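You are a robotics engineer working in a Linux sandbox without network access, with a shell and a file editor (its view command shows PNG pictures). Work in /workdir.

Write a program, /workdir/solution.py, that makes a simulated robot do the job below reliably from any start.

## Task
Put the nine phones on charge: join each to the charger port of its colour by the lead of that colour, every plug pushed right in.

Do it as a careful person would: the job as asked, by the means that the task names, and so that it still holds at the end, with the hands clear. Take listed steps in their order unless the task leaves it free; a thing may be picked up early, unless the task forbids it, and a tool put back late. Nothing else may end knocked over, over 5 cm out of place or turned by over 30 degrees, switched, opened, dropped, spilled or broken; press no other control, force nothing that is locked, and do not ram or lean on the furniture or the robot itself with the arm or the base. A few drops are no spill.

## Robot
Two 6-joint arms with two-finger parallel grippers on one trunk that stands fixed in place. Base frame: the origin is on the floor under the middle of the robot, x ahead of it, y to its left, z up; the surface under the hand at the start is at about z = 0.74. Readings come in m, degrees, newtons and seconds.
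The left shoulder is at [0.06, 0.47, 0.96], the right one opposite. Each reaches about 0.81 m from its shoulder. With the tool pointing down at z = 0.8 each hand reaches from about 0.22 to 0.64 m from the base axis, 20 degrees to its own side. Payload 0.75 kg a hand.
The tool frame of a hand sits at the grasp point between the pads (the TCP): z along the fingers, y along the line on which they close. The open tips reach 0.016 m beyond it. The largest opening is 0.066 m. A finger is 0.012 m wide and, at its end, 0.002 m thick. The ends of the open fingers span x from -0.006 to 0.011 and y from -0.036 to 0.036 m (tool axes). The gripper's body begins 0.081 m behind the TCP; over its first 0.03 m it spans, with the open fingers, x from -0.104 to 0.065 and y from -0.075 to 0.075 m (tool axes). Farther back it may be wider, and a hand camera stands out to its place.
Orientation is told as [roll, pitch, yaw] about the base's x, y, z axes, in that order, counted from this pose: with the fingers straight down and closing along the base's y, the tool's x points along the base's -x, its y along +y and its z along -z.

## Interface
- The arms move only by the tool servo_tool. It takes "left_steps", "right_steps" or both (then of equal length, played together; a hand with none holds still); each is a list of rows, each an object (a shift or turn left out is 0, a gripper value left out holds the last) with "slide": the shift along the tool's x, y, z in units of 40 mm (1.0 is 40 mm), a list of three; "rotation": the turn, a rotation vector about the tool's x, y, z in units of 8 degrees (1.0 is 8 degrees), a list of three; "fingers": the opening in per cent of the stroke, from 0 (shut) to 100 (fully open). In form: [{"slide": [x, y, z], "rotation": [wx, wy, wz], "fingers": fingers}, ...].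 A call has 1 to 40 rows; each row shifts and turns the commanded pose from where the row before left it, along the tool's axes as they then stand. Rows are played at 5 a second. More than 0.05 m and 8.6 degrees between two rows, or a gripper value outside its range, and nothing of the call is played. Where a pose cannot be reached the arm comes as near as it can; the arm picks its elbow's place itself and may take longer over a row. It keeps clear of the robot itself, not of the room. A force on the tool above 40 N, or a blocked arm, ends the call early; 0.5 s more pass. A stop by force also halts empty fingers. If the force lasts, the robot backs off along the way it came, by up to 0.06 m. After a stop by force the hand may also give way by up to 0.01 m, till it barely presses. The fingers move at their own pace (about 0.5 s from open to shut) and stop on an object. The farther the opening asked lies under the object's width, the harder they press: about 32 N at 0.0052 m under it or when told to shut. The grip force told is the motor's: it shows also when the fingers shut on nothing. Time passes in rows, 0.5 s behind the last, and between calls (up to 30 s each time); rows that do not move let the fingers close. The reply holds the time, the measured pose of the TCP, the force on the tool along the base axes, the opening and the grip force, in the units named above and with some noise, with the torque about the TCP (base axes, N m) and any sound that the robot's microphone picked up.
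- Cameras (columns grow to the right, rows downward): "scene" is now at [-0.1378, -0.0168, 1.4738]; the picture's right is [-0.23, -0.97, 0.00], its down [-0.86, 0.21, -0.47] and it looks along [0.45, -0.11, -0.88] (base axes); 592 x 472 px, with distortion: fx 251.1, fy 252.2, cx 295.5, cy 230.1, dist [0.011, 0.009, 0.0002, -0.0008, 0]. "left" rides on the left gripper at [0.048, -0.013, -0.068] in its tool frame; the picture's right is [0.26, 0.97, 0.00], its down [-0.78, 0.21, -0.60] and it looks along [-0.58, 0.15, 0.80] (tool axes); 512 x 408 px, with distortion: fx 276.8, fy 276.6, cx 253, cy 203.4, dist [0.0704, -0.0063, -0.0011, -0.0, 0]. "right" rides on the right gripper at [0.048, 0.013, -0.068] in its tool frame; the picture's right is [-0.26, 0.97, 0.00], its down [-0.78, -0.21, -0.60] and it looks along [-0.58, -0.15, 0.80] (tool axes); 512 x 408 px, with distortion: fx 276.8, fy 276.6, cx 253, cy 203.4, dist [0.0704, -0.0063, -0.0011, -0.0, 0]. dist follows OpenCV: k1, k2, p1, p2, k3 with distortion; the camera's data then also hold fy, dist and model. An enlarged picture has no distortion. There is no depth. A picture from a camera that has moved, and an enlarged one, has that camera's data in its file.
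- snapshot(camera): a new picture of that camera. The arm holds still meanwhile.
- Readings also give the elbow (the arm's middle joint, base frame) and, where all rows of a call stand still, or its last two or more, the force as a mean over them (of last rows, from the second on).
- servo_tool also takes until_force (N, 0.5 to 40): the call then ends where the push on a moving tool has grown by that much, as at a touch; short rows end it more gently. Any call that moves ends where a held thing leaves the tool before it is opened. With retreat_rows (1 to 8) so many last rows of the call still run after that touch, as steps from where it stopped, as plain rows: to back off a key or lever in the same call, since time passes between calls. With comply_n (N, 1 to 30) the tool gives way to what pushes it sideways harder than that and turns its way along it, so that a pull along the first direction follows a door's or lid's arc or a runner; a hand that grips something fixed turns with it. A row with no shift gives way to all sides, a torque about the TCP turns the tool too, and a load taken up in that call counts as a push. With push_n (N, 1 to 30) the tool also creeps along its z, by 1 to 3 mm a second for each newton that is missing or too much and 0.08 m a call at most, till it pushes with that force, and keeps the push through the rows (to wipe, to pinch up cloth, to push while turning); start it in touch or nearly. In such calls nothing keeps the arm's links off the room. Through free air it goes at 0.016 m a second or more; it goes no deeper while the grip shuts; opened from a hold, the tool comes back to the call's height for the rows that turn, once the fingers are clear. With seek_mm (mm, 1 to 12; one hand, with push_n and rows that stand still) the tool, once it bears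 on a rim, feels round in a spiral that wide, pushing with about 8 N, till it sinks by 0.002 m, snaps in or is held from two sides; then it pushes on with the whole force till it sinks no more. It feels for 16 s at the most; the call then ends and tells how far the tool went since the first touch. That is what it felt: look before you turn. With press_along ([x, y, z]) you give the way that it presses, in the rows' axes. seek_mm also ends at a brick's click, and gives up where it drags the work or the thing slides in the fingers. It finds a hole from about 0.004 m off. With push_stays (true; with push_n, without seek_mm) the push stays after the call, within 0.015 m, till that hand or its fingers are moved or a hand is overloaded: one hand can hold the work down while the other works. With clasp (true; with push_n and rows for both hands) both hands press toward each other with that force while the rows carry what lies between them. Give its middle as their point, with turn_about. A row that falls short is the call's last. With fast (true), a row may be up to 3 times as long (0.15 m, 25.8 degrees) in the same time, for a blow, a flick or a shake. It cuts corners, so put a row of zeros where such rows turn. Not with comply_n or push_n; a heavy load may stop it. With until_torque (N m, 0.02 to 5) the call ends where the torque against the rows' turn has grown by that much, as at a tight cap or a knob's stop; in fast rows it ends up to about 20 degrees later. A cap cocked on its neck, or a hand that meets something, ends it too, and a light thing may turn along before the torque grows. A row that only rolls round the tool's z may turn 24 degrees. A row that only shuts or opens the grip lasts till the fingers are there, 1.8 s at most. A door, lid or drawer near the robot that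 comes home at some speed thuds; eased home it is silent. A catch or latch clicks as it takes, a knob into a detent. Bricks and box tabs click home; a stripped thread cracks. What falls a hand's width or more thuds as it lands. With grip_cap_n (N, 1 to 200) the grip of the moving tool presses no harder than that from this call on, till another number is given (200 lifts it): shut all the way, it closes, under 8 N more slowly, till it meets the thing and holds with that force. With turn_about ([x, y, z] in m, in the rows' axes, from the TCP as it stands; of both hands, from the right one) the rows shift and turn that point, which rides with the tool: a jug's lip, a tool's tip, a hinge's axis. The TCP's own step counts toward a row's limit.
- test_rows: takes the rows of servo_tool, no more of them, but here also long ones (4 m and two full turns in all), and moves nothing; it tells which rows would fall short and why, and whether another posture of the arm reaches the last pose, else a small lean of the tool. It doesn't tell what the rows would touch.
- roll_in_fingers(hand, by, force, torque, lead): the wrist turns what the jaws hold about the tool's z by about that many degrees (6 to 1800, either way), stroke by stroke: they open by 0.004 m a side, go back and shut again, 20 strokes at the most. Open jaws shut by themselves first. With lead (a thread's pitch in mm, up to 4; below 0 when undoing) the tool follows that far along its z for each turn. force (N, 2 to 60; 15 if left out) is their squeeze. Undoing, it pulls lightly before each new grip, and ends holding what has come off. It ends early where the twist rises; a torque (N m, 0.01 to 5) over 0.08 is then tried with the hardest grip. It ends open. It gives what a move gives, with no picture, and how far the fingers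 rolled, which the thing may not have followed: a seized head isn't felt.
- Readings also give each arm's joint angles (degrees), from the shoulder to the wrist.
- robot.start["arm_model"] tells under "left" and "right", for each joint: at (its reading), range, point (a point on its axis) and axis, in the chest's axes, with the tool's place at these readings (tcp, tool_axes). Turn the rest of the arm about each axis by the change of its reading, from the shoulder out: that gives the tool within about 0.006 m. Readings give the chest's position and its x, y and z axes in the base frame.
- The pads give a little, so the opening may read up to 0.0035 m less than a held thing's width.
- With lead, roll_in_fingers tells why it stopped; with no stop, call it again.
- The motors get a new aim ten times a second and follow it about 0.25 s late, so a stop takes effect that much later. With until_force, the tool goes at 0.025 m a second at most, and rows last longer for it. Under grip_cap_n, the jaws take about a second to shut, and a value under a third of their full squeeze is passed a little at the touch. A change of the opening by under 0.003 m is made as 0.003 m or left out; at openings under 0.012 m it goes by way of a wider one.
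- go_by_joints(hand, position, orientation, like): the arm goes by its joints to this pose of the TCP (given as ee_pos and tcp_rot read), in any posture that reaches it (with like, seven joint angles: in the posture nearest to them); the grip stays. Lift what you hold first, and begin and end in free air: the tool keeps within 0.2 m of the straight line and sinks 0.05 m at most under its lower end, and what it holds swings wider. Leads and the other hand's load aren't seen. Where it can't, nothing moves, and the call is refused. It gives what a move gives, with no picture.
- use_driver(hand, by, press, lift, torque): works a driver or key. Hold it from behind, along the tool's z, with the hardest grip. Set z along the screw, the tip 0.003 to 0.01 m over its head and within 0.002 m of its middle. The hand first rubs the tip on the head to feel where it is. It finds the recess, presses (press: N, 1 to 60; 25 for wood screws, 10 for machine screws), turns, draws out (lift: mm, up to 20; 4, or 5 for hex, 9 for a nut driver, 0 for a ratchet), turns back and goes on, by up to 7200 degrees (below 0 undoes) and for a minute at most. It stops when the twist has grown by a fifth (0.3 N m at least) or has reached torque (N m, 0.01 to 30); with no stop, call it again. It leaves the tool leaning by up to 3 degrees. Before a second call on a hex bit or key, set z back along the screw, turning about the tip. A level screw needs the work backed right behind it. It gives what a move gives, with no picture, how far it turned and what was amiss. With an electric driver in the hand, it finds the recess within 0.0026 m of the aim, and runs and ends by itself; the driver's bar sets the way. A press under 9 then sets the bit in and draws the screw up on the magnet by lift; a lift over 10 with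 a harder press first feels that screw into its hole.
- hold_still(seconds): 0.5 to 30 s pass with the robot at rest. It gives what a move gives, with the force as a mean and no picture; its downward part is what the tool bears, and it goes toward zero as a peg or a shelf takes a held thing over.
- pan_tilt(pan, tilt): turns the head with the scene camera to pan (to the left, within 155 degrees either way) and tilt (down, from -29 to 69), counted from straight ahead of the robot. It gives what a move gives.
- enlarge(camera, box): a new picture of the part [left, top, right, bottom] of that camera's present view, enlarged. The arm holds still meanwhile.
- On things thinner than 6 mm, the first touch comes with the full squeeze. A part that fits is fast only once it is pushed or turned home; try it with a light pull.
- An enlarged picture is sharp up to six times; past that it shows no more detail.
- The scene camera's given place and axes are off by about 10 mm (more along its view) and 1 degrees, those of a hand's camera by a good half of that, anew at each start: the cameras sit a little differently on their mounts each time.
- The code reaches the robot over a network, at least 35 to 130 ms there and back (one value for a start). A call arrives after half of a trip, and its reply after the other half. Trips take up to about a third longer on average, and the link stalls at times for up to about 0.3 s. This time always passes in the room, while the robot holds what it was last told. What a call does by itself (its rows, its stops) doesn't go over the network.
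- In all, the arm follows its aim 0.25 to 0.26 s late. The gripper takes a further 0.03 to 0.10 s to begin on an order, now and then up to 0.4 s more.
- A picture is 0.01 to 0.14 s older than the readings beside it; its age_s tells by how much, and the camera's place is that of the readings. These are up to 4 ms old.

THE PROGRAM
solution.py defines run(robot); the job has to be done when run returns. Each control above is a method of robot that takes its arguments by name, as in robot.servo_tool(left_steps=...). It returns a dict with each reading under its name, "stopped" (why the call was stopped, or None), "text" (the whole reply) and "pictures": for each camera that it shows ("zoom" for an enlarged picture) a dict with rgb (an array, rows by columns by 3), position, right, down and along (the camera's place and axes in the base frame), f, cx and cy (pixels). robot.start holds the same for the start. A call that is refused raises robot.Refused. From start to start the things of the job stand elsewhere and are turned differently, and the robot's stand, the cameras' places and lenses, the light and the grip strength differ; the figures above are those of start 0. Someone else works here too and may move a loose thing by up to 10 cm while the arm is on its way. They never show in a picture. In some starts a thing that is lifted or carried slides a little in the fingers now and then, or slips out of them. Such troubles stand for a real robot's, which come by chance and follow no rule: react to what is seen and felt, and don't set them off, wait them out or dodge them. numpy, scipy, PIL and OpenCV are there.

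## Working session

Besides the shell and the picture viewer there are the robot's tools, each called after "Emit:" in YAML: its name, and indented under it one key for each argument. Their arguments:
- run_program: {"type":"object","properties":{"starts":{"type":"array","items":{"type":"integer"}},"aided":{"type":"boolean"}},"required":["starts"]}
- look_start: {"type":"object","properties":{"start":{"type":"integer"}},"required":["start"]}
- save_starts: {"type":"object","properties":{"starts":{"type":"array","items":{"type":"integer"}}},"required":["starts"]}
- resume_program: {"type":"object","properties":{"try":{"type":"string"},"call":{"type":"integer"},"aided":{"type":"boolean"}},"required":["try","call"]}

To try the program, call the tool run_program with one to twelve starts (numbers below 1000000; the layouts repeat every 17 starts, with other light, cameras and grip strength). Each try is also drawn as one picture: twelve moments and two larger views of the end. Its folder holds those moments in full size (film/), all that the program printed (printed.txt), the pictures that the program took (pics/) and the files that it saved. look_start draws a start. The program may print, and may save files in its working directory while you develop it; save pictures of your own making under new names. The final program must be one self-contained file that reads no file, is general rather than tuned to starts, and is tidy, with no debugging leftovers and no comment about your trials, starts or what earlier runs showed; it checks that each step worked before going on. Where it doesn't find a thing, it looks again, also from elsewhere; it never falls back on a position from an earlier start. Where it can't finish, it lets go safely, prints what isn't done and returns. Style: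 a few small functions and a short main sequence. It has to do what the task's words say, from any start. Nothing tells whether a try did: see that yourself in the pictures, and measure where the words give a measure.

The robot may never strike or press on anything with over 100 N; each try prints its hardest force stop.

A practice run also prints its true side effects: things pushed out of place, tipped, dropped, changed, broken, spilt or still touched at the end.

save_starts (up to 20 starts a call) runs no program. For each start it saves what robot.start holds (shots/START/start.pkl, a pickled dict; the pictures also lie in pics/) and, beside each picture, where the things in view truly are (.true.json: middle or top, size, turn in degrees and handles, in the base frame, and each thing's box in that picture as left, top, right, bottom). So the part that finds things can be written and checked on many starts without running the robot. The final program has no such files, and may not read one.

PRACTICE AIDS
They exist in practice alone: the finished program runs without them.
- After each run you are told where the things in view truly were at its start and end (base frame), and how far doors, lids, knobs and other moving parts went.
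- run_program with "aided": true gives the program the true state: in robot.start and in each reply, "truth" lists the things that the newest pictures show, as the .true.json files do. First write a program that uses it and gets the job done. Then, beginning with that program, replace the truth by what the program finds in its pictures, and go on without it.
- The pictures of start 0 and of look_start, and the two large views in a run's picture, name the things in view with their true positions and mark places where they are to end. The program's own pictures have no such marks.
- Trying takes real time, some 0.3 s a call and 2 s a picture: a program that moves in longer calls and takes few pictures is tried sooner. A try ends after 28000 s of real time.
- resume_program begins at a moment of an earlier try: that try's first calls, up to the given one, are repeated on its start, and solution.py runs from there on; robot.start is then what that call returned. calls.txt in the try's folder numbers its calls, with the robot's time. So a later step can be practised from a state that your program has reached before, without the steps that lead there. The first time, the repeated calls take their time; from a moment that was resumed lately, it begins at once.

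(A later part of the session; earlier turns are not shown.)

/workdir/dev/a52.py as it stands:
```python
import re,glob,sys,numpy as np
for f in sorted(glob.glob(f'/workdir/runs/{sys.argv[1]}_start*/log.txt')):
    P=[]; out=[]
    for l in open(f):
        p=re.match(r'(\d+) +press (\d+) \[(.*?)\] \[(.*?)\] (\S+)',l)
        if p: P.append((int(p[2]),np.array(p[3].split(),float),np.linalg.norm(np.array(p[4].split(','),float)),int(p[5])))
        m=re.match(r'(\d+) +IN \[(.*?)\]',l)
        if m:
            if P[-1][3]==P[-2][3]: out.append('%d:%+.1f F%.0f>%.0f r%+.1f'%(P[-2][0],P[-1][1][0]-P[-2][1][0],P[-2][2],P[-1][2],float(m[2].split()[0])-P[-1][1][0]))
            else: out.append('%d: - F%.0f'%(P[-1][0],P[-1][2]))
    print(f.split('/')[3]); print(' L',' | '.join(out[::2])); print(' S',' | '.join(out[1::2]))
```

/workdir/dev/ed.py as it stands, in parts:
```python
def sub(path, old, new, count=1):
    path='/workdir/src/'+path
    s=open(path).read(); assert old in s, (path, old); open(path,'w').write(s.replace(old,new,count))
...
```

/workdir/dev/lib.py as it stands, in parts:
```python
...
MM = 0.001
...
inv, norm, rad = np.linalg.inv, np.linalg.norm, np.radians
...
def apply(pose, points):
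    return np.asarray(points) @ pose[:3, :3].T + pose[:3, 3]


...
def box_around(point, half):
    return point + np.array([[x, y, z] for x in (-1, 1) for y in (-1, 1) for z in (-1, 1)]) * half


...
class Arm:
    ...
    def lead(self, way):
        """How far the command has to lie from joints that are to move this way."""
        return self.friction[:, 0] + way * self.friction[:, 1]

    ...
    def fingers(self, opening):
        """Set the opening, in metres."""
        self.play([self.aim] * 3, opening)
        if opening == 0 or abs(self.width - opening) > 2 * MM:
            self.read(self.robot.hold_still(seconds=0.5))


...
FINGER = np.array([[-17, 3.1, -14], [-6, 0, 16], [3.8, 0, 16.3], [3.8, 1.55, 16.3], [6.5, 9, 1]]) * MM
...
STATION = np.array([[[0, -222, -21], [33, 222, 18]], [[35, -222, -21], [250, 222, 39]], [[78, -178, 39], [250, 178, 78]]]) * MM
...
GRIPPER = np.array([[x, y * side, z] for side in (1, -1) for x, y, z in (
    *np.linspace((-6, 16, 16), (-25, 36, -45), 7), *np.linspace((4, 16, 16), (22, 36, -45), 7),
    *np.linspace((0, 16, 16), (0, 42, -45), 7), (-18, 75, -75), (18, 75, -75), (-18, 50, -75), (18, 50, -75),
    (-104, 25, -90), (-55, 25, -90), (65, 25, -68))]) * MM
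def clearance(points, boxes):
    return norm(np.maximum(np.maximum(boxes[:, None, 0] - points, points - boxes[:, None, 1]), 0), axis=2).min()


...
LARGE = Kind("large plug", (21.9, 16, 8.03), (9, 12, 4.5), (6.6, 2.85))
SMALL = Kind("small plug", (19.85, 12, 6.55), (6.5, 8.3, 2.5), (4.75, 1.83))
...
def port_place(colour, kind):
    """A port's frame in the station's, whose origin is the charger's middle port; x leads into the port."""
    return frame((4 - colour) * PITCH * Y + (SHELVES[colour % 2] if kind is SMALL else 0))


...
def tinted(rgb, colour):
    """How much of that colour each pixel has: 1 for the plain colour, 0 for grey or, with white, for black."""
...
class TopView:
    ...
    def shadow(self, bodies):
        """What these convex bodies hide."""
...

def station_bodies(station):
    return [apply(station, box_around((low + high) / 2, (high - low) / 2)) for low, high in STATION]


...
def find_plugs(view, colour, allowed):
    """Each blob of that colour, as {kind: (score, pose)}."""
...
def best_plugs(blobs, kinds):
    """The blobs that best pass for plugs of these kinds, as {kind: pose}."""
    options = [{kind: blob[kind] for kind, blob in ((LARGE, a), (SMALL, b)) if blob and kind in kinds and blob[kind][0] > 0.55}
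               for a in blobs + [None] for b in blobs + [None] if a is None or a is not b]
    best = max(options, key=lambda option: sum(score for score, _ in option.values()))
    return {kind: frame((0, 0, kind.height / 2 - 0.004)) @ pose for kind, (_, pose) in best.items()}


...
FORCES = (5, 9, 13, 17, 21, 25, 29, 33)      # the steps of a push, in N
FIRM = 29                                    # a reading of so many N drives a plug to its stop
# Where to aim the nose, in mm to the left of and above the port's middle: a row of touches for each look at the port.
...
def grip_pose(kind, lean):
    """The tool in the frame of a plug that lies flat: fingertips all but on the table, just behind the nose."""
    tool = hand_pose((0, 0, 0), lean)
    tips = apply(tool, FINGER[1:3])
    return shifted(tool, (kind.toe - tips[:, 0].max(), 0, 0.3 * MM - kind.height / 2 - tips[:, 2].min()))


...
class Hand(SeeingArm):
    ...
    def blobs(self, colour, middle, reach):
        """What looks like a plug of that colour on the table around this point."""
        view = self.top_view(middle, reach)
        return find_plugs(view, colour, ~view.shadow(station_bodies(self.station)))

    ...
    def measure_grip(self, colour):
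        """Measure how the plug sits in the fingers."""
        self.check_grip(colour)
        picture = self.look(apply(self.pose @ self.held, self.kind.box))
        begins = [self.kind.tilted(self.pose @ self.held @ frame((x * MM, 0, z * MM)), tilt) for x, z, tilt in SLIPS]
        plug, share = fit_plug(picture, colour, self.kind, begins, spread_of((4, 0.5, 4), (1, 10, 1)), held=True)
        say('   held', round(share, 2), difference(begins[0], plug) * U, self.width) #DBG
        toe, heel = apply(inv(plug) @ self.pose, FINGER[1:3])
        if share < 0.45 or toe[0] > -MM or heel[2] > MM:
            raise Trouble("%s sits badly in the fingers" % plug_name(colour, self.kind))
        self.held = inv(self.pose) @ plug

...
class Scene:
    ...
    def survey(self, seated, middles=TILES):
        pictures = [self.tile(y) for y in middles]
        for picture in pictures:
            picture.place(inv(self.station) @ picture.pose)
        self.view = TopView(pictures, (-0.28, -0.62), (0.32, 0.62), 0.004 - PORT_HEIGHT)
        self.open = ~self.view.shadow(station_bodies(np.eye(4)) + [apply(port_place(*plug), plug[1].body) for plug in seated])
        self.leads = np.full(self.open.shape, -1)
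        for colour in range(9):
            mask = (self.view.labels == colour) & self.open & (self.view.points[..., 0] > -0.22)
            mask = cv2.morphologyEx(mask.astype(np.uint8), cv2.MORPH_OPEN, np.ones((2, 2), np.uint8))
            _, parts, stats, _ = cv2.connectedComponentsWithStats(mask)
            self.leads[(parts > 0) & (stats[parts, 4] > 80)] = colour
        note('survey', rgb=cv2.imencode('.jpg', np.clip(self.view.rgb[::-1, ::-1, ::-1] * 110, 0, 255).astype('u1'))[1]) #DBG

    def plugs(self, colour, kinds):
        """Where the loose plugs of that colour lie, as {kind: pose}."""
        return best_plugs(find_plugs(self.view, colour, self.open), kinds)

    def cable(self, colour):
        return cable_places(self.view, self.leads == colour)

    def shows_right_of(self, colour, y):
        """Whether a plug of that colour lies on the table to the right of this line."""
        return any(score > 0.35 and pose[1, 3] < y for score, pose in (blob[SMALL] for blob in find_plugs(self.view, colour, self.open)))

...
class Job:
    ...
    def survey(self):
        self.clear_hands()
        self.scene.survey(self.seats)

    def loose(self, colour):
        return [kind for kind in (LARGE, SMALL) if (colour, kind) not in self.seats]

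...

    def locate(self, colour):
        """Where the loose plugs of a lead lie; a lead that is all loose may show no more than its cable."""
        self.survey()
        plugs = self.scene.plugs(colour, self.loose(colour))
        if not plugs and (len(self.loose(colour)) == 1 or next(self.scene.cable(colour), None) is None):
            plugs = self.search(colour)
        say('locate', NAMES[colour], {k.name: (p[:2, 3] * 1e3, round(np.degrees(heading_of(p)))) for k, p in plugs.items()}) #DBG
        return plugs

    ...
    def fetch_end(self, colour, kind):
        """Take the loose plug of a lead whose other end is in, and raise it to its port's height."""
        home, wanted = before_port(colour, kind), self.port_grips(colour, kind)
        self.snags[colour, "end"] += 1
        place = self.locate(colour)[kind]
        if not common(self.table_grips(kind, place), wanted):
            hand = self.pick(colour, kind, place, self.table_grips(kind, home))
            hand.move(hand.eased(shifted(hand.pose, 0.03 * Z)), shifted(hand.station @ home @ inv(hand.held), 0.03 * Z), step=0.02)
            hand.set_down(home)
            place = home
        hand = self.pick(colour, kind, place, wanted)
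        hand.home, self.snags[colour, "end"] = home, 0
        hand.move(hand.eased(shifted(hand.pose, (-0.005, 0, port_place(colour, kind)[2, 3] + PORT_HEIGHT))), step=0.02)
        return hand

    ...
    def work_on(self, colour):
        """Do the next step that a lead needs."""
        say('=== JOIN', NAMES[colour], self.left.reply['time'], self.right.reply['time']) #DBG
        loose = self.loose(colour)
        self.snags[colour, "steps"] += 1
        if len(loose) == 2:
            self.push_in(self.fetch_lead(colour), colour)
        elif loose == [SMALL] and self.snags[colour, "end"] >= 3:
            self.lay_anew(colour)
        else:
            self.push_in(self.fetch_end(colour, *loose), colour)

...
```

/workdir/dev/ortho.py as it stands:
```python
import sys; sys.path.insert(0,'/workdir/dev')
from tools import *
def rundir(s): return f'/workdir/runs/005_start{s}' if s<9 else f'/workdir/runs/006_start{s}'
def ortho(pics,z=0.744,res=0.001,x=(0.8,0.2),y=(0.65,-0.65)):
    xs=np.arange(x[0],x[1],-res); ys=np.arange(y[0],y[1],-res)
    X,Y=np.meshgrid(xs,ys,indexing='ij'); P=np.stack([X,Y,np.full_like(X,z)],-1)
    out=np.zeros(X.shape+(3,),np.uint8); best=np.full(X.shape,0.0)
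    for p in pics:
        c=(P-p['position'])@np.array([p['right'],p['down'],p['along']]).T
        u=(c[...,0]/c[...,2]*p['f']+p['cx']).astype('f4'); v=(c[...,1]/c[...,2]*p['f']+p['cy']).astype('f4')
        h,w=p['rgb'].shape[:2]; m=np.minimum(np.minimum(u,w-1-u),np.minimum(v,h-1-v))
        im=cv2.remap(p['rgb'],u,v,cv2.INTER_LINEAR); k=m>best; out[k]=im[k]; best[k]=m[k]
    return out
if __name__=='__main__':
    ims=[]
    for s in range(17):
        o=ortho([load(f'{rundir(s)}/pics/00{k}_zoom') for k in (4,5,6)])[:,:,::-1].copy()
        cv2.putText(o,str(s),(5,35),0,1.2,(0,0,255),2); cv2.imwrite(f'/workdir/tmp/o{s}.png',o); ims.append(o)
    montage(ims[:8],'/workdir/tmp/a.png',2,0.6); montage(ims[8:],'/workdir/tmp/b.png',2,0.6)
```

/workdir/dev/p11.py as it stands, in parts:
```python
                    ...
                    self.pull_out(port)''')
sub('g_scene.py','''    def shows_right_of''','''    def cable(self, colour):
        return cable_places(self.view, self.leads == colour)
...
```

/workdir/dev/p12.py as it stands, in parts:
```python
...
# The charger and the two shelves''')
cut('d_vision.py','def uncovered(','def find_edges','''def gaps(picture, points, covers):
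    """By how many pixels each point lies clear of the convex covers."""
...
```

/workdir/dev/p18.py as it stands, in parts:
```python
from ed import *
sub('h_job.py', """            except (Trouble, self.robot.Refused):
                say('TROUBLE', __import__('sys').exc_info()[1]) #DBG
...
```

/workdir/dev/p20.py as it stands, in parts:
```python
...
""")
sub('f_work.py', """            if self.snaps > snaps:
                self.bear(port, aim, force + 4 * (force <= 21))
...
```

```bash
cd /workdir; grep -n "held\|pick \|MISSED\| IN \|TROUBLE\|STOPPED" runs/042_start209/log.txt | cut -c1-130 | sed -n 1,50p; echo; grep -h "  held" runs/03[678]_*/log.txt runs/042_*/log.txt | sed 's/[][]/ /g' | awk '{t=$8; if (t>6||t<-6) print}' | cut -c1-100
```

```text
15:52   pick left 30 [-109.47  195.99  -19.35] [ 0.22 -0.22 23.38]
23:79   pick right 30 [-55.29  80.98 -17.65] [-0.39  0.84 -2.75]
31:106   pick left 10 [-88.83 425.79 -17.82] [ -0.17  -0.18 -28.71]
38:126   pick right 20 [-64.19  72.94 -18.62] [-0.33  3.66 -9.49]
46:154   pick left 30 [174.01 310.06 -19.07] [-0.03 -0.32 23.65]
53:176   pick right 30 [-61.92  44.52 -18.49] [-0.11  5.81 -5.14]
61:203   pick left 25 [ 78.2  465.15 -18.16] [-0.31 -0.46 13.21]
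68:225   pick right 10 [-62.47  61.4  -19.69] [-0.43  3.88 -6.6 ]
76:254   pick left 10 [-87.91 312.06 -18.67] [  0.38   3.05 -15.09]
79:267    held 1.0 [ -0.37   0.04   1.1    0.08 -20.36   0.46] 0.0148
92:283 MISSED [ 1.71 -0.45 -1.11] [0.3 0. ] 1.4
103:294 STOPPED stopped in row 2 (left hand): the force on the tool passed its limit at 40 N (the readings are from after the stop
104:296 MISSED [ 1.58 -0.07  0.1 ] [0.3 0. ] 1.3
113:306 MISSED [-1.23  0.09 -0.94] [0.3 0. ] -1.5
122:316 MISSED [ 0.18  1.58 -1.97] [ 0.3 -1. ] 0.4
123:320    held 1.0 [-0.22 -0.03  0.09 -0.05 -0.36 -0.1 ] 0.0148
138:337 STOPPED stopped in row 2 (left hand): the force on the tool passed its limit at 40 N (the readings are from after the stop
139:339 MISSED [ 3.41  0.15 -0.34] [0.3 0. ] 1.2
150:351 MISSED [1.65 0.08 1.61] [1.6 0. ] 0.8
157:359 MISSED [-1.8  -1.26 -0.43] [-1.  0.] -1.8
167:370 MISSED [ 2.69 -0.2   0.37] [0.3 1.2] 2.3
168:374    held 1.0 [-0.22 -0.02 -0.16 -0.08  1.24 -0.12] 0.0148
183:392 MISSED [ 0.79 -0.64  1.16] [0.3 0. ] -0.2
194:404 MISSED [ 0.45 -0.73 -0.34] [ 0.3 -1.8] -0.7
210:419 MISSED [ 0.58 -0.32 -1.08] [1.6 1. ] 0.1
218:428 MISSED [ 2.   -0.35  0.03] [-1.  1.] 1.5
219:430 TROUBLE the red large plug does not go in
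224:446   pick left 30 [-50.54 132.54 -13.5 ] [ 0.09  2.46 -6.16]
227:460    held 1.0 [-0.17  0.14  1.21 -0.25 -1.29  0.62] 0.0148
243:478    IN [ 6.16 -0.08  1.73] [0.3 0. ] -2.8
249:488   pick left 30 [-62.65  50.93 -17.48] [ -0.15  -0.22 -42.62]
252:502    held 1.0 [ 2.58  0.1   2.7  -0.05  0.2   0.5 ] 0.0108
265:518 MISSED [-0.79 -2.06  1.05] [0.3 0. ] -1.0
278:531    IN [ 6.51 -0.83  0.57] [0.3 0. ] 0.0
285:544   pick right 20 [  22.79 -248.07  -18.1 ] [ 0.06 -0.22  7.32]
291:567   pick left 30 [-55.75  57.3  -19.68] [ 0.32  4.49 -3.98]
294:583    held 0.99 [-0.14  0.01  1.46  0.01 -2.72 -0.11] 0.0148
309:600    IN [10.06  0.54  1.94] [0.3 0. ] 1.1
315:610   pick left 30 [-64.71   4.84 -18.81] [ -0.33  -0.47 -46.49]
318:624    held 0.87 [ 0.65  0.04  2.   -0.   -3.85 -0.  ] 0.0108
335:643    IN [5.65 0.04 0.11] [0.3 0. ] -0.9
342:656   pick right 30 [-59.91 -76.19 -17.97] [  0.22   5.93 -12.04]
349:680   pick right 25 [ 121.43 -479.6   -16.57] [ 0.92  6.58 -8.05]
352:695    held 0.99 [-0.24 -0.05  0.87 -0.08 -0.57 -0.07] 0.0148
368:713    IN [7.37 0.99 1.35] [-0.3  0. ] -1.6
374:723   pick left 30 [-66.77 -37.84 -20.1 ] [ -0.08  -0.16 -44.57]
377:733    held 0.98 [ 0.32 -0.    2.46  0.14 -0.1  -0.12] 0.0108
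390:749 MISSED [ 0.97 -1.01  0.85] [0.3 0. ] 0.7
399:759 MISSED [ 0.39 -1.52  1.32] [0.3 0. ] 0.1
408:769 MISSED [ 0.28 -1.37  1.18] [0.3 0. ] -0.0

859    held 0.89   0.75  0.1   0.34 -0.13 -7.36 -0.39  0.0147
267    held 1.0   -0.37   0.04   1.1    0.08 -20.36   0.46  0.0148
637    held 0.8   -1.08   0.13   6.67   0.6  -18.34   0.34  0.0149
```

```bash
cd /workdir; sed -n 1,83p src/c_model.py | tail -62
```

```text
STATION = np.array([[[0, -222, -21], [33, 222, 18]], [[35, -222, -21], [250, 222, 39]], [[78, -178, 39], [250, 178, 78]]]) * MM
FOOT = np.array([[[-0.3, -1, 0], [0.195, 1, 0.835]]])
# Points on the outside of a half-open gripper with its cameras, in the tool frame.
GRIPPER = np.array([[x, y * side, z] for side in (1, -1) for x, y, z in (
    *np.linspace((-6, 16, 16), (-25, 36, -45), 7), *np.linspace((4, 16, 16), (22, 36, -45), 7),
    *np.linspace((0, 16, 16), (0, 42, -45), 7), (-18, 75, -75), (18, 75, -75), (-18, 50, -75), (18, 50, -75),
    (-104, 25, -90), (-55, 25, -90), (65, 25, -68))]) * MM


def clearance(points, boxes):
    return norm(np.maximum(np.maximum(boxes[:, None, 0] - points, points - boxes[:, None, 1]), 0), axis=2).min()


def rounded(x, width, height, radius):
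    angles = np.linspace(0, np.pi / 2, 4)
    return [[x, sy * (width / 2 - radius * (1 - np.cos(a))), sz * (height / 2 - radius * (1 - np.sin(a)))]
            for sy in (1, -1) for sz in (1, -1) for a in angles]


class Kind:
    """A kind of plug and its port. A plug's frame lies at the foot of its nose, x along the nose."""

    def __init__(self, name, body, nose, port):
        self.name, self.leans = name, (-20, -10, 0, 10, 20, 25, 30, 35, 40, 45, 50)
        self.toe = -4.5 * MM   # how far forward the fingertips may come
        self.length, self.width, self.height = np.array(body) * MM
        self.nose, nose_width, nose_height = np.array(nose) * MM
        self.port = np.array(port) * MM   # half width and half height inside the rim
        self.rim = np.array(rounded(0, *2 * self.port, 0)[::4])
        bevel = 0.25 * MM
        self.body = np.vstack([rounded(x, self.width - 2 * inset, self.height - 2 * inset, 1.8 * MM - inset) for x, inset in
                               ((0, bevel), (-bevel, 0), (bevel - self.length, 0), (-self.length, bevel))])
        self.sleeve = np.array(rounded(-self.length, 5.9 * MM, 5.9 * MM, 2.95 * MM)
                               + rounded(-self.length - 8 * MM, 4.5 * MM, 4.5 * MM, 2.25 * MM))
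        self.metal = np.array(rounded(0, nose_width, nose_height, 0) + rounded(self.nose, nose_width, nose_height, 0))
        self.middle = -self.length / 2 * X
        self.box = box_around(self.middle, [self.length / 2 + 0.009, self.width / 2 + 0.003, self.height / 2 + 0.003])

    def tilted(self, plug, degrees):
        """A plug's pose with its nose tipped down about its middle."""
        return plug @ frame(self.middle, rad(degrees) * Y) @ frame(-self.middle)


LARGE = Kind("large plug", (21.9, 16, 8.03), (9, 12, 4.5), (6.6, 2.85))
SMALL = Kind("small plug", (19.85, 12, 6.55), (6.5, 8.3, 2.5), (4.75, 1.83))
CABLE = namedtuple("Cable", "name width height toe leans")("cable", 3.2 * MM, 3.2 * MM, 5 * MM, (-10, 0, 10))
PLUGS = [(colour, kind) for colour in range(9) for kind in (LARGE, SMALL)]


def port_place(colour, kind):
    """A port's frame in the station's, whose origin is the charger's middle port; x leads into the port."""
    return frame((4 - colour) * PITCH * Y + (SHELVES[colour % 2] if kind is SMALL else 0))


def lying(kind, x, y):
    """A plug flat on the table with its nose ahead, in the station's frame."""
    return frame((x, y, kind.height / 2 - PORT_HEIGHT))


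def plug_name(colour, kind):
    return "the %s %s" % (NAMES[colour], kind.name)
```

```bash
cd /workdir/dev; python - <<'E'
from lib import *
for name,c,k in (('large',4,LARGE),('lower',4,SMALL),('upper',3,SMALL)):
    print(name,[(l,round(clearance(apply(port_place(c,k)@grip_pose(k,l),GRIPPER),STATION)*1e3,1)) for l in (-15,-10,-5,0,3,5,10,15,20)])
E
grep -B6 -A22 "637    held 0.8" ../runs/03[678]_*/log.txt ../runs/042_*/log.txt | cut -c1-140 | cut -d/ -f3- | head -50; sed -n 80,104p ../runs/042_start209/log.txt | cut -c1-150
```

```text
large [(-15, np.float64(0.0)), (-10, np.float64(0.0)), (-5, np.float64(0.0)), (0, np.float64(0.0)), (3, np.float64(0.0)), (5, np.float64(0.2)), (10, np.float64(2.3)), (15, np.float64(4.1)), (20, np.float64(4.5))]
lower [(-15, np.float64(0.0)), (-10, np.float64(0.0)), (-5, np.float64(0.0)), (0, np.float64(0.0)), (3, np.float64(0.0)), (5, np.float64(0.0)), (10, np.float64(0.0)), (15, np.float64(0.0)), (20, np.float64(0.0))]
upper [(-15, np.float64(0.0)), (-10, np.float64(0.0)), (-5, np.float64(0.4)), (0, np.float64(1.0)), (3, np.float64(1.0)), (5, np.float64(1.0)), (10, np.float64(1.0)), (15, np.float64(1.0)), (20, np.float64(1.0))]
042_start210/log.txt-618 locate pink {'large plug': (array([-153.29, -246.28]), -12), 'small plug': (array([-161.29, -287.06]), -12)
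042_start210/log.txt-621    fit 0.71 [ 1.04 -0.53 -5.7  -2.73 20.96 -2.58]
042_start210/log.txt-621    spot 0.83 [-5.09 -0.73 -5.7 ]
042_start210/log.txt-621   pick right 30 [-158.38 -247.01  -22.68] [ -0.52  21.18 -14.44]
042_start210/log.txt-623    fit 0.55 [ 1.71 -0.08  0.34  0.24 -0.59 -2.64]
042_start210/log.txt-628    at grip [-0.84  0.6  -2.48 -0.17 -0.15  0.29] [5.1, 4.2, -4.5]
042_start210/log.txt:637    held 0.8 [ -1.08   0.13   6.67   0.6  -18.34   0.34] 0.0149
042_start210/log.txt-637    viewpoint (-20, 4, 0) 6.0
042_start210/log.txt-637 TROUBLE a pose is out of the right arm's reach
042_start210/log.txt-644 === JOIN pink 726.7 764.7
042_start210/log.txt-650 locate pink {'large plug': (array([-50.05, -41.  ]), 0), 'small plug': (array([ -71.56, -108.07]), -18)}
042_start210/log.txt-653    fit 1.0 [ 2.09  0.49 -1.54 -0.38  1.81  1.47]
042_start210/log.txt-653    spot 0.87 [-0.93  0.12 -1.54]
042_start210/log.txt-653   pick right 30 [-50.98 -40.88 -18.52] [-0.28  1.83 -4.53]
042_start210/log.txt-655    fit 1.0 [ 1.03 -0.04  0.36  0.05  0.25 -0.05]
042_start210/log.txt-661    at grip [-1.81  0.09  0.08  0.15 -0.1   0.14] [4.0, 6.0, -3.6]
042_start210/log.txt-669    held 1.0 [ 0.2   0.02  0.65  0.11 -0.65 -0.12] 0.0149
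042_start210/log.txt-669    viewpoint (-20, 4, 0) 6.0
042_start210/log.txt-671    port 1.0 0.93 [ 0.85  0.31 -0.17 -0.08 -0.05  0.  ] nose [-21.63   3.09  -1.12]
042_start210/log.txt-671    viewpoint (-13, 4, -2) 6.0
042_start210/log.txt-673    port 1.0 0.93 [ 1.09 -0.38 -0.44 -0.14 -0.08  0.  ] nose [-14.22   4.27  -2.43]
042_start210/log.txt-677      gap 4 [-1.9  -2.65 -0.65]
042_start210/log.txt-678      gap 2 [-2.11 -1.07 -0.72]
042_start210/log.txt-679      gap 0 [ 0.27 -0.1  -1.15]
042_start210/log.txt-680      gap 0 [ 0.56 -0.56 -1.4 ]
042_start210/log.txt-681      gap 0 [1.2  0.01 0.06]
042_start210/log.txt-682    press 5 [ 4.37  0.13 -0.27] [-15.0, -13.8, 1.9] 0
042_start210/log.txt-683    press 9 [ 5.17  0.01 -0.27] [-10.3, -3.6, 1.2] 0
042_start210/log.txt-684    press 13 [ 6.45 -0.42 -0.29] [-20.8, -15.4, 0.8] 0
267    viewpoint (-20, -2, 0) 6.0
269    port 1.0 0.95 [-0.15  0.1  -2.66 -0.63  0.02  0.15] nose [-16.56   1.32   3.04]
269    viewpoint (-13, -2, 0) 6.0
271    port 1.0 0.95 [ 0.74 -0.6   0.65 -0.48 -0.09  0.13] nose [-13.12  -1.44  -1.92]
275      gap 4 [-7.74 -2.62 -3.12]
276      gap 2 [-3.24 -4.54  1.16]
277      gap 0 [-2.46 -2.96 -0.94]
278      gap 0 [-0.59 -3.64  1.72]
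279      gap 0 [-1.69 -1.96  0.62]
280    press 5 [1.39 1.08 0.72] [-16.7, 11.0, 2.5] 0
281    press 9 [1.43 0.79 0.22] [-25.7, 14.1, 4.3] 0
282    press 13 [1.48 0.6  0.15] [-25.4, 11.3, 2.9] 0
283 MISSED [ 1.71 -0.45 -1.11] [0.3 0. ] 1.4
285      gap 4 [-5.54 -0.32 -1.14]
286      gap 2 [-3.62 -1.65 -2.05]
287      gap 0 [-0.91 -0.58 -1.75]
288      gap 0 [-0.42 -1.24  0.41]
289      gap 0 [-0.32 -1.39  0.11]
290    press 5 [ 1.28 -0.67  0.2 ] [-17.9, 10.3, 3.0] 0
291    press 9 [ 2.59 -0.55  0.4 ] [-7.3, -1.4, 3.5] 0
292    press 13 [ 2.75 -0.47  0.33] [-28.0, 14.2, 2.2] 0
293    press 17 [ 2.83 -0.56  0.29] [-33.5, 14.7, 2.0] 0
294   TEXT 363.7 stopped in row 2 (left hand): the force on the tool passed its limit at 40 N (the readings are from after the stop); the commanded po
294 STOPPED stopped in row 2 (left hand): the force on the tool passed its limit at 40 N (the readings are from after the stop); the commanded pose is
296 MISSED [ 1.58 -0.07  0.1 ] [0.3 0. ] 1.3
```

```bash
cd /workdir/dev; python a52.py 042 2>&1 | tail -30 | cut -c1-160
```

```text
042_start208
 L 21:+0.1 F26>29 r-0.0 | 21:+0.2 F21>27 r-0.2 | 21:+0.3 F23>31 r-0.0 | 21:+0.1 F24>27 r-0.0 | 21:+0.3 F20>24 r-0.4 | 21:+0.4 F23>35 r-0.3
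 S 21:+0.1 F25>28 r-0.2 | 17:+0.4 F24>32 r-0.2 | 21:-0.1 F28>32 r-0.1 | 21:+0.1 F27>33 r-0.1 | 21:+0.5 F23>34 r-0.3 | 21:+0.3 F19>34 r-0.2
042_start209
 L 17:+1.0 F19>36 r-0.3 | 21: - F31 | 21: - F29 | 21:+0.3 F24>28 r-0.2 | 21:+0.2 F23>29 r-0.0 | 21:+0.3 F20>31 r-0.2 | 21:+0.3 F23>27 r-0.3 | 21:+0.3 F20>28 r-0
 S 21:+0.5 F21>29 r-0.5 | 21:+0.1 F28>38 r-0.6 | 21:+0.2 F25>36 r-0.4 | 21:+0.6 F26>18 r-0.3 | 21:+0.2 F24>27 r-0.6 | 21:+0.3 F25>30 r-0.5 | 17:+0.1 F19>31 r-0.
042_start210
 L 17:+1.0 F19>33 r-0.1 | 21:+0.3 F21>30 r-0.2 | 21:+1.7 F18>27 r-0.1 | 25: - F30 | 21:-0.2 F21>4 r-0.1 | 25:+0.1 F28>31 r-0.4 | 25: - F34 | 21:+0.2 F21>32 r-0.
 S 21:+0.2 F29>28 r-0.2 | 17:+0.3 F25>37 r-0.5 | 21: - F31 | 21:-0.1 F21>4 r-0.1 | 17:+0.2 F28>38 r-0.2 | 21: - F31 | 21:+0.2 F27>32 r-0.4 | 21: - F31 | 17:+0.3
042_start211
 L 21: - F29 | 21:+0.2 F25>29 r-0.2 | 21:+0.1 F26>29 r-0.2 | 25: - F39 | 21:+0.1 F28>6 r-0.1 | 21:+0.1 F27>28 r-0.1 | 25: - F36 | 17:+0.4 F20>30 r-0.3 | 21:+0.7
 S 21:+0.3 F24>29 r-0.2 | 21:+0.4 F25>27 r-0.9 | 21: - F30 | 25:+0.3 F14>15 r-0.3 | 21:+0.0 F26>35 r-0.1 | 21:+0.5 F24>18 r-0.3 | 21:+0.1 F21>29 r-0.3 | 21:+0.1
```

```bash
cd /workdir/dev; cat > p21.py <<'E'
from ed import *
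sub('f_work.py',"FIRM = 29                                    # a reading","FIRM = 24                                    # a reading")
sub('d_vision.py','''def station_bodies(station):
    return [apply(station, box_around((low + high) / 2, (high - low) / 2)) for low, high in STATION]''',
'''def corners_of(station, boxes):
    return [apply(station, box_around((low + high) / 2, (high - low) / 2)) for low, high in boxes]''')
sub('f_work.py',"~view.shadow(station_bodies(self.station))","~view.shadow(corners_of(self.station, self.obstacles))")
sub('g_scene.py',"        self.open = ~self.view.shadow(station_bodies(np.eye(4)) + [apply(port_place(*plug), plug[1].body) for plug in seated])\n",
"""        plugs = [apply(port_place(colour, kind), part) for colour, kind in seated for part in (kind.body, kind.sleeve)]
        self.open = ~self.view.shadow(corners_of(np.eye(4), STATION) + plugs)
""")
sub('g_scene.py','''    def plugs(self, colour, kinds):
        """Where the loose plugs of that colour lie, as {kind: pose}."""
        return best_plugs(find_plugs(self.view, colour, self.open), kinds)
''','''    def blobs(self, colour):
        """What looks like a plug of that colour, less the fringe that blur adds to a bright lead."""
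        tint = tinted(self.view.rgb, colour)
        return find_plugs(self.view, colour, self.open & (tint > 0.45 * cv2.dilate(tint, np.ones((5, 5), np.uint8))))

    def plugs(self, colour, kinds):
        """Where the loose plugs of that colour lie, as {kind: pose}."""
        return best_plugs(self.blobs(colour), kinds)
''')
sub('g_scene.py',"(blob[SMALL] for blob in find_plugs(self.view, colour, self.open))","(blob[SMALL] for blob in self.blobs(colour))")
sub('f_work.py','''        """Measure how the plug sits in the fingers."""''','''        """Measure how the plug sits in the fingers. They have to lean forward, or the gripper would meet the shelves."""''')
sub('f_work.py','''        toe, heel = apply(inv(plug) @ self.pose, FINGER[1:3])
        if share < 0.45 or toe[0] > -MM or heel[2] > MM:''','''        grip = inv(plug) @ self.pose
        toe, heel = apply(grip, FINGER[1:3])
        if share < 0.45 or toe[0] > -MM or heel[2] > MM or grip[0, 2] < np.sin(rad(5)):''')
sub('h_job.py','''    def locate(self, colour):
        """Where the loose plugs of a lead lie; a lead that is all loose may show no more than its cable."""
        self.survey()
        plugs = self.scene.plugs(colour, self.loose(colour))
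        if not plugs and''','''    def locate(self, colour, closely=False):
        """Where the loose plugs of a lead lie; a lead that is all loose may show no more than its cable."""
        self.survey()
        plugs = self.scene.plugs(colour, self.loose(colour))
        if closely or not plugs and''')
sub('h_job.py',"        place = self.locate(colour)[kind]","        place = self.locate(colour, closely=self.snags[colour, \"end\"] % 3 == 0)[kind]")
sub('h_job.py','self.snags[colour, "end"] >= 3:','self.snags[colour, "end"] >= 4:')
E
python p21.py; cd ..; grep -n "station_bodies" src/*.py dev/mock.py; ./build.sh dev; cat build.sh; cd dev; cat lib.py | wc -l; grep -n "corners_of" lib.py | head -3; grep -n "shows_right_of" -A3 ../src/g_scene.py
```

```text
#!/bin/bash
# ./build.sh final | dev | path/to/experiment.py
cd /workdir
parts=$(ls src/[a-z]_*.py)
if [ "$1" = final ]; then cat $parts | grep -v '#DBG' > solution.py
elif [ "$1" = dev ]; then (cat $parts src/dbg.py; echo 'run = _wrap(run)') > solution.py
else (cat $parts src/dbg.py $1; echo 'run = _wrap(run)') > solution.py; fi
(cat $parts; echo 'def say(*a): pass'; echo 'U = np.array([1e3, 1e3, 1e3, 57.3, 57.3, 57.3])'; echo 'def note(*a, **k): pass') > dev/lib.py
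python -m py_compile solution.py
1696
646:def corners_of(station, boxes):
958:        return find_plugs(view, colour, ~view.shadow(corners_of(self.station, self.obstacles)))
1289:        self.open = ~self.view.shadow(corners_of(np.eye(4), STATION) + plugs)
56:    def shows_right_of(self, colour, y):
57-        """Whether a plug of that colour lies on the table to the right of this line."""
58-        return any(score > 0.35 and pose[1, 3] < y for score, pose in (blob[SMALL] for blob in self.blobs(colour)))
59-
```

```bash
cd /workdir; cat > dev/e30.py <<'E'
_locate, _next = Job.locate, Job.next_lead
Job.locate = lambda self, colour, closely=False: _locate(self, colour, closely or (len(self.loose(colour)) == 1 and colour in (0, 1, 3)))
Job.next_lead = lambda self: (lambda c: c if c is not None and c < 5 else None)(_next(self))
E
./build.sh dev/e30.py
```

```text
(no output)
```

Emit:
run_program:
  starts: [208,212]

```text
start 208: the program ran to its end; ended at 803 s after 687 calls; force stops 1, the hardest at 40 N; side effects: none; picture: runs/043_start208/film.png
truly, at the start (base frame, m): red charging lead middle [0.245, 0.325, 0.742]; red large plug middle [0.325, 0.309, 0.744], turned -116.0 degrees; red small plug middle [0.305, 0.272, 0.743], turned -116.0 degrees; blue charging lead middle [0.412, -0.247, 0.742]; blue large plug middle [0.493, -0.258, 0.744], turned -112.0 degrees; blue small plug middle [0.475, -0.296, 0.743], turned -112.0 degrees; yellow charging lead middle [0.368, 0.459, 0.742]; yellow large plug middle [0.445, 0.485, 0.744], turned -86.0 degrees; yellow small plug middle [0.446, 0.443, 0.743], turned -86.0 degrees; green charging lead middle [0.533, -0.423, 0.742]; green large plug middle [0.589, -0.364, 0.744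], turned -58.0 degrees; green small plug middle [0.609, -0.401, 0.743], turned -58.0 degrees; pink charging lead middle [0.351, -0.136, 0.742]; pink large plug middle [0.432, -0.126, 0.744], turned -98.0 degrees; pink small plug middle [0.424, -0.167, 0.743], turned -98.0 degrees; orange charging lead middle [0.668, 0.33, 0.742]
truly, at the end (base frame, m): red charging lead middle [0.421, 0.181, 0.771]; red large plug middle [0.47, 0.202, 0.762], turned -90.0 degrees; red small plug middle [0.51, 0.202, 0.797], turned -90.0 degrees; blue charging lead middle [0.455, 0.146, 0.796]; blue large plug middle [0.47, 0.159, 0.762], turned -90.0 degrees; blue small plug middle [0.55, 0.159, 0.835], turned -90.0 degrees; yellow charging lead middle [0.421, 0.096, 0.771]; yellow large plug middle [0.47, 0.116, 0.762], turned -90.0 degrees; yellow small plug middle [0.51, 0.117, 0.797], turned -90.0 degrees; green charging lead middle [0.455, 0.06, 0.793]; green large plug middle [0.47, 0.073, 0.762], turned -90.0 degrees; green small plug middle [0.55, 0.073, 0.835], turned -90.0 degrees; pink charging lead middle [0.423, 0.006, 0.772]; pink large plug middle [0.47, 0.03, 0.762], turned -90.0 degrees; pink small plug middle [0.51, 0.029, 0.797], turned -90.0 degrees; orange charging lead middle [0.419, -0.346, 0.743]
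Not done: the orange large plug is not in its port.
Not done: the orange small plug is not in its port.
Not done: the teal large plug is not in its port.
Not done: the teal small plug is not in its port.
Not done: the white large plug is not in its port.
Not done: the white small plug is not in its port.
Not done: the purple large plug is not in its port.
Not done: the purple small plug is not in its port.

start 212: the program ran to its end; ended at 841 s after 772 calls; force stops 2, the hardest at 40 N; side effects: none; picture: runs/043_start212/film.png
truly, at the start (base frame, m): red charging lead middle [0.345, 0.186, 0.742]; red large plug middle [0.427, 0.195, 0.744], turned -99.0 degrees; red small plug middle [0.418, 0.153, 0.743], turned -99.0 degrees; blue charging lead middle [0.463, -0.43, 0.742]; blue large plug middle [0.531, -0.385, 0.744], turned -72.0 degrees; blue small plug middle [0.542, -0.426, 0.743], turned -72.0 degrees; yellow charging lead middle [0.263, 0.291, 0.742]; yellow large plug middle [0.344, 0.301, 0.744], turned -97.0 degrees; yellow small plug middle [0.336, 0.26, 0.743], turned -97.0 degrees; green charging lead middle [0.565, -0.586, 0.742]; green large plug middle [0.623, -0.528, 0.744], turned -60.0 degrees; green small plug middle [0.642, -0.566, 0.743], turned -60.0 degrees; pink charging lead middle [0.344, -0.381, 0.742]; pink large plug middle [0.405, -0.326, 0.744], turned -62.0 degrees; pink small plug middle [0.422, -0.364, 0.743], turned -62.0 degrees; orange charging lead middle [0.56, 0.164, 0.742]
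truly, at the end (base frame, m): red charging lead middle [0.421, 0.031, 0.774]; red large plug middle [0.469, 0.052, 0.762], turned -90.0 degrees; red small plug middle [0.51, 0.052, 0.796], turned -90.0 degrees; blue charging lead middle [0.455, -0.005, 0.794]; blue large plug middle [0.47, 0.009, 0.762], turned -90.0 degrees; yellow charging lead middle [0.422, -0.056, 0.771]; yellow large plug middle [0.47, -0.034, 0.762], turned -90.0 degrees; yellow small plug middle [0.51, -0.035, 0.796], turned -90.0 degrees; green charging lead middle [0.455, -0.092, 0.793]; green large plug middle [0.47, -0.077, 0.762], turned -90.0 degrees; pink charging lead middle [0.423, -0.144, 0.771]; pink large plug middle [0.47, -0.12, 0.762], turned -90.0 degrees; pink small plug middle [0.51, -0.119, 0.796], turned -90.0 degrees; orange charging lead middle [0.298, -0.612, 0.743]; orange large plug middle [0.381, -0.598, 0.745], turned -98.0 degrees; orange small plug middle [0.363, -0.665, 0.743], turned -114.0 degrees
Not done: the orange large plug is not in its port.
Not done: the orange small plug is not in its port.
Not done: the teal large plug is not in its port.
Not done: the teal small plug is not in its port.
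Not done: the white large plug is not in its port.
Not done: the white small plug is not in its port.
Not done: the purple large plug is not in its port.
Not done: the purple small plug is not in its port.
```

```bash
cd /workdir; for s in 208 212; do grep "locate.*{'small\|MISSED\| IN \|TROUBLE\|STOPPED\|AJAR\|GONE\|CROSSED" runs/043_start$s/log.txt | cut -c1-120; echo; done; grep -B7 -A4 "STOPPED" runs/043_start*/log.txt | cut -d/ -f3- | cut -c1-130
```

```text
241    IN [11.73  0.16 -1.19] [0.3 0. ] 2.7
250 locate red {'small plug': (array([-55.68,  53.31]), -42)}
283    IN [ 6.68 -0.61  0.41] [0.3 0. ] 0.2
351    IN [ 7.97 -0.21  0.06] [0.3 0. ] -1.0
360 locate blue {'small plug': (array([-64.5 ,   7.59]), -48)}
392    IN [7.16 0.22 1.41] [0.3 0. ] 0.7
436    IN [ 9.52 -0.47  0.07] [0.3 0. ] 0.5
443 locate yellow {'small plug': (array([-46.4 , -18.96]), -30)}
477    IN [ 5.23 -0.1   0.75] [0.3 0. ] -1.3
547    IN [ 9.15 -0.01 -0.31] [0.3 0. ] 0.2
556 locate green {'small plug': (array([-59.92, -70.68]), -42)}
588    IN [ 6.22 -0.69  1.37] [0.3 0. ] -0.3
631 MISSED [1.62 4.28 7.48] [-0.3  0. ] 1.3
643    IN [ 9.17  0.29 -0.03] [-0.3  0. ] 0.2
650 locate pink {'small plug': (array([ -63.36, -123.38]), -48)}
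683    IN [ 7.39 -1.57  0.33] [0.3 0. ] 0.9

237 MISSED [-1.21  0.58  2.4 ] [0.3 0. ] 0.0
250    IN [8.85 0.08 0.7 ] [0.3 0. ] -0.2
259 locate red {'small plug': (array([-64.15,  46.72]), -48)}
287 MISSED [ 0.49 -1.72  0.73] [0.3 0. ] 0.5
297 MISSED [-0.28 -1.92  1.01] [0.3 0. ] -0.3
307 MISSED [-0.63 -1.88 -1.23] [0.3 0. ] -0.5
318    IN [ 6.88 -0.57 -0.34] [ 0.3 -1. ] 0.4
361 MISSED [ 2.38 -2.04  1.79] [-0.3  0. ] 2.8
374    IN [ 9.06 -0.49 -0.33] [-0.3  0. ] 0.1
383 locate blue {'small plug': (array([-35.66,  36.24]), -24)}
414 MISSED [-0.37 -1.96  1.44] [0.3 0. ] -0.1
422 MISSED [-0.58 -4.    6.5 ] [0.3 0. ] -0.4
432 MISSED [-0.39 -1.82  0.92] [0.3 0. ] 0.5
440 MISSED [-1.19 -1.77  3.37] [ 0.3 -1. ] -0.7
462    IN [ 6.17 -0.7   3.12] [0.3 0. ] -0.3
532    IN [ 9.56 -0.48 -0.43] [-0.3  0. ] 0.6
539 locate yellow {'small plug': (array([-61.62, -29.64]), -42)}
571    IN [ 5.55 -0.84  1.73] [-0.3  0. ] -0.9
641    IN [ 9.41 -0.65 -0.88] [-0.3  0. ] 0.4
650 locate green {'small plug': (array([-68.68, -71.57]), -42)}
684    IN [ 7.4  -0.17 -0.32] [-0.3  0. ] 0.9
728    IN [ 8.19 -0.31  0.79] [-0.3  0. ] -0.8
735 locate pink {'small plug': (array([ -49.97, -112.83]), -36)}
768    IN [ 5.84  0.59 -0.01] [-0.3  0. ] -0.7
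```

```bash
cd /workdir; grep -n "TEXT" runs/043_start*/log.txt | grep -v "heard: snap$" | cut -d/ -f2- | cut -c1-230; awk '$1>=622 && $1<=633' runs/043_start208/log.txt | cut -c1-120; awk '$1>=396 && $1<=463' runs/043_start212/log.txt | cut -c1-120
```

```text
043_start208/log.txt:330:682   TEXT 794.4 stopped in row 4 (left hand): the force on the tool passed its limit at 40 N (the readings are from after the stop); the commanded pose is now the measured one
043_start212/log.txt:175:373   TEXT 429.9 stopped in row 4 (right hand): the force on the tool passed its limit at 40 N (the readings are from after the stop); the commanded pose is now the measured one
043_start212/log.txt:353:683   TEXT 754.5 stopped in row 4 (right hand): the force on the tool passed its limit at 40 N (the readings are from after the stop); the commanded pose is now the measured one
625      gap 4 [-3.12  0.58  2.68]
626      gap 2 [-4.55 -1.52 -4.4 ]
627      gap 0 [1.09 2.07 3.34]
628      gap 0 [0.68 1.22 2.44]
629      gap 0 [0.58 1.42 2.24]
630    press 5 [1.31 2.53 2.37] [-15.8, -15.7, 5.0] 0
631 MISSED [1.62 4.28 7.48] [-0.3  0. ] 1.3
633      gap 4 [-4.33 -1.32 -0.45]
398    held 1.0 [-1.29 -0.09  0.56  0.15  0.15 -0.02] 0.0107
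398    viewpoint (-20, -4, -2) 5.9
400    port 1.0 0.87 [-0.01 -0.56  1.06  0.19 -0.01 -0.  ] nose [-22.14  -2.    -5.7 ]
400    viewpoint (-13, -4, -4) 5.9
402    port 1.0 0.87 [-0.33 -0.36  0.06  0.05  0.    0.  ] nose [-12.19  -4.31  -2.28]
406      gap 4 [-4.73 -1.2  -2.17]
407      gap 2 [-3.73  0.39 -2.17]
408      gap 0 [-1.17 -0.79 -0.09]
409      gap 0 [-1.07 -0.93  0.02]
410      gap 0 [-1.07 -0.88 -0.09]
411    press 5 [-0.12 -1.31  0.32] [-16.2, 15.0, 1.3] 2
412    press 9 [-0.14 -1.68  0.18] [-15.7, 8.9, 0.7] 2
413    press 13 [ 0.36 -1.82  0.19] [-14.0, 1.7, 0.6] 2
414 MISSED [-0.37 -1.96  1.44] [0.3 0. ] -0.1
416      gap 4 [-4.92  0.65 -2.68]
417      gap 2 [-0.69 -3.49  3.64]
418      gap 0 [-0.59 -2.36  3.6 ]
419      gap 0 [-0.58 -2.27  3.84]
420      gap 0 [-0.58 -2.27  3.94]
421    press 5 [-0.38 -2.81  3.96] [-20.9, 18.0, 1.9] 2
422 MISSED [-0.58 -4.    6.5 ] [0.3 0. ] -0.4
424      gap 4 [-4.55  1.5  -2.78]
425      gap 2 [-0.38 -2.42  4.4 ]
426      gap 0 [-1.05 -0.62 -0.02]
427      gap 0 [-1.07 -0.99 -0.09]
428      gap 0 [-1.08 -1.03 -0.09]
429    press 5 [ 0.55 -1.62 -0.24] [-18.2, 16.1, 0.8] 2
430    press 9 [ 0.54 -1.87 -0.14] [-20.4, 15.2, 0.2] 2
431    press 13 [ 0.65 -2.36 -0.21] [-25.0, 16.4, 0.9] 2
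432 MISSED [-0.39 -1.82  0.92] [0.3 0. ] 0.5
434      gap 4 [-3.8  -0.62  3.28]
435      gap 2 [-1.14 -2.24  3.85]
436      gap 0 [-0.99 -1.03  1.76]
437      gap 0 [-1.19 -0.8   0.13]
438      gap 0 [-1.31 -2.12 -0.02]
439    press 5 [-0.68 -2.27  1.39] [-15.2, 12.7, -0.3] 2
440 MISSED [-1.19 -1.77  3.37] [ 0.3 -1. ] -0.7
444    held 0.96 [-0.19 -0.03  0.19 -0.13 -0.72  0.08] 0.0107
444    viewpoint (-20, -4, -2) 6.0
446    port 0.74 1.0 [ 0.5   0.36  0.13  0.06 -0.01 -0.  ] nose [-18.2   -0.87  -1.9 ]
446    viewpoint (-13, -4, -4) 5.9
448    port 1.0 0.87 [-0.13 -0.15  0.22  0.03 -0.02  0.01] nose [-15.33  -4.59  -2.44]
452      gap 4 [-5.04  0.04 -2.54]
453      gap 2 [-2.48 -0.83  1.05]
454      gap 0 [-0.85 -0.89  0.35]
455      gap 0 [-0.71 -0.67 -0.36]
456      gap 0 [-1.26 -1.29  0.21]
457    press 5 [-0.34 -1.03  0.36] [-8.5, 5.6, 1.4] 2
458    press 9 [ 0.48 -0.93  0.4 ] [-17.3, 11.9, 0.4] 2
459    press 13 [ 1.17 -1.17  0.23] [-16.7, 7.2, 0.4] 2
460    press 17 [ 2.91 -1.42  0.18] [-26.1, 16.4, 0.7] 2
461   TEXT 514.5 heard: snap
461    press 21 [ 6.67 -1.09  1.4 ] [-25.5, 11.5, -1.8] 3
462    IN [ 6.17 -0.7   3.12] [0.3 0. ] -0.3
```

```bash
cd /workdir; ./build.sh final; python dev/unused.py; wc -l solution.py; grep -n "say(\|note(\|DBG" solution.py | head; cp solution.py old/solution_044.py; cp -r src old/src_044; cd dev; timeout 400 python mock.py 2 9 2>&1 | tail -5 | cut -c1-220
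```

```text
long fit_outline 23
long fit_plug 25
undefined {'tries'}
1652 solution.py
2 [ 0.43 -0.02] seated 18 relays 7 t 801 cpu 21 room 0 l30/40 l20/40 l30/40 l25/40 l35/40 l30/40 r20/40 l30/40 r30/40 r30/40 r10/40 r30/40 r30/40 r30/40 r30/40 r30/40 r10/40 r30/40
     white orange orange teal teal red blue [] {('push', 'press', 'left', 'large plug', 30, 'st'): [-4.0, 180.0, 14.0, np.float64(0.1)], ('let_go', 'push_in', 'left', 'large plug', 30, 'st'): [14.0, 189.0, 22.0, np.float
9 [0.48 0.03] seated 18 relays 8 t 829 cpu 23 room 0 l30/40 l20/40 l30/40 l25/40 l30/40 l25/40 l30/40 l30/40 r30/40 l30/40 r30/40 r35/40 r10/40 r30/40 r30/40 r30/40 r10/40 r30/40
     white orange orange teal teal blue green pink [] {('push', 'press', 'left', 'large plug', 30, 'st'): [-5.0, 179.0, 15.0, np.float64(1.8)], ('let_go', 'push_in', 'left', 'large plug', 30, 'st'): [10.0, 187.0, 24.0, n
```

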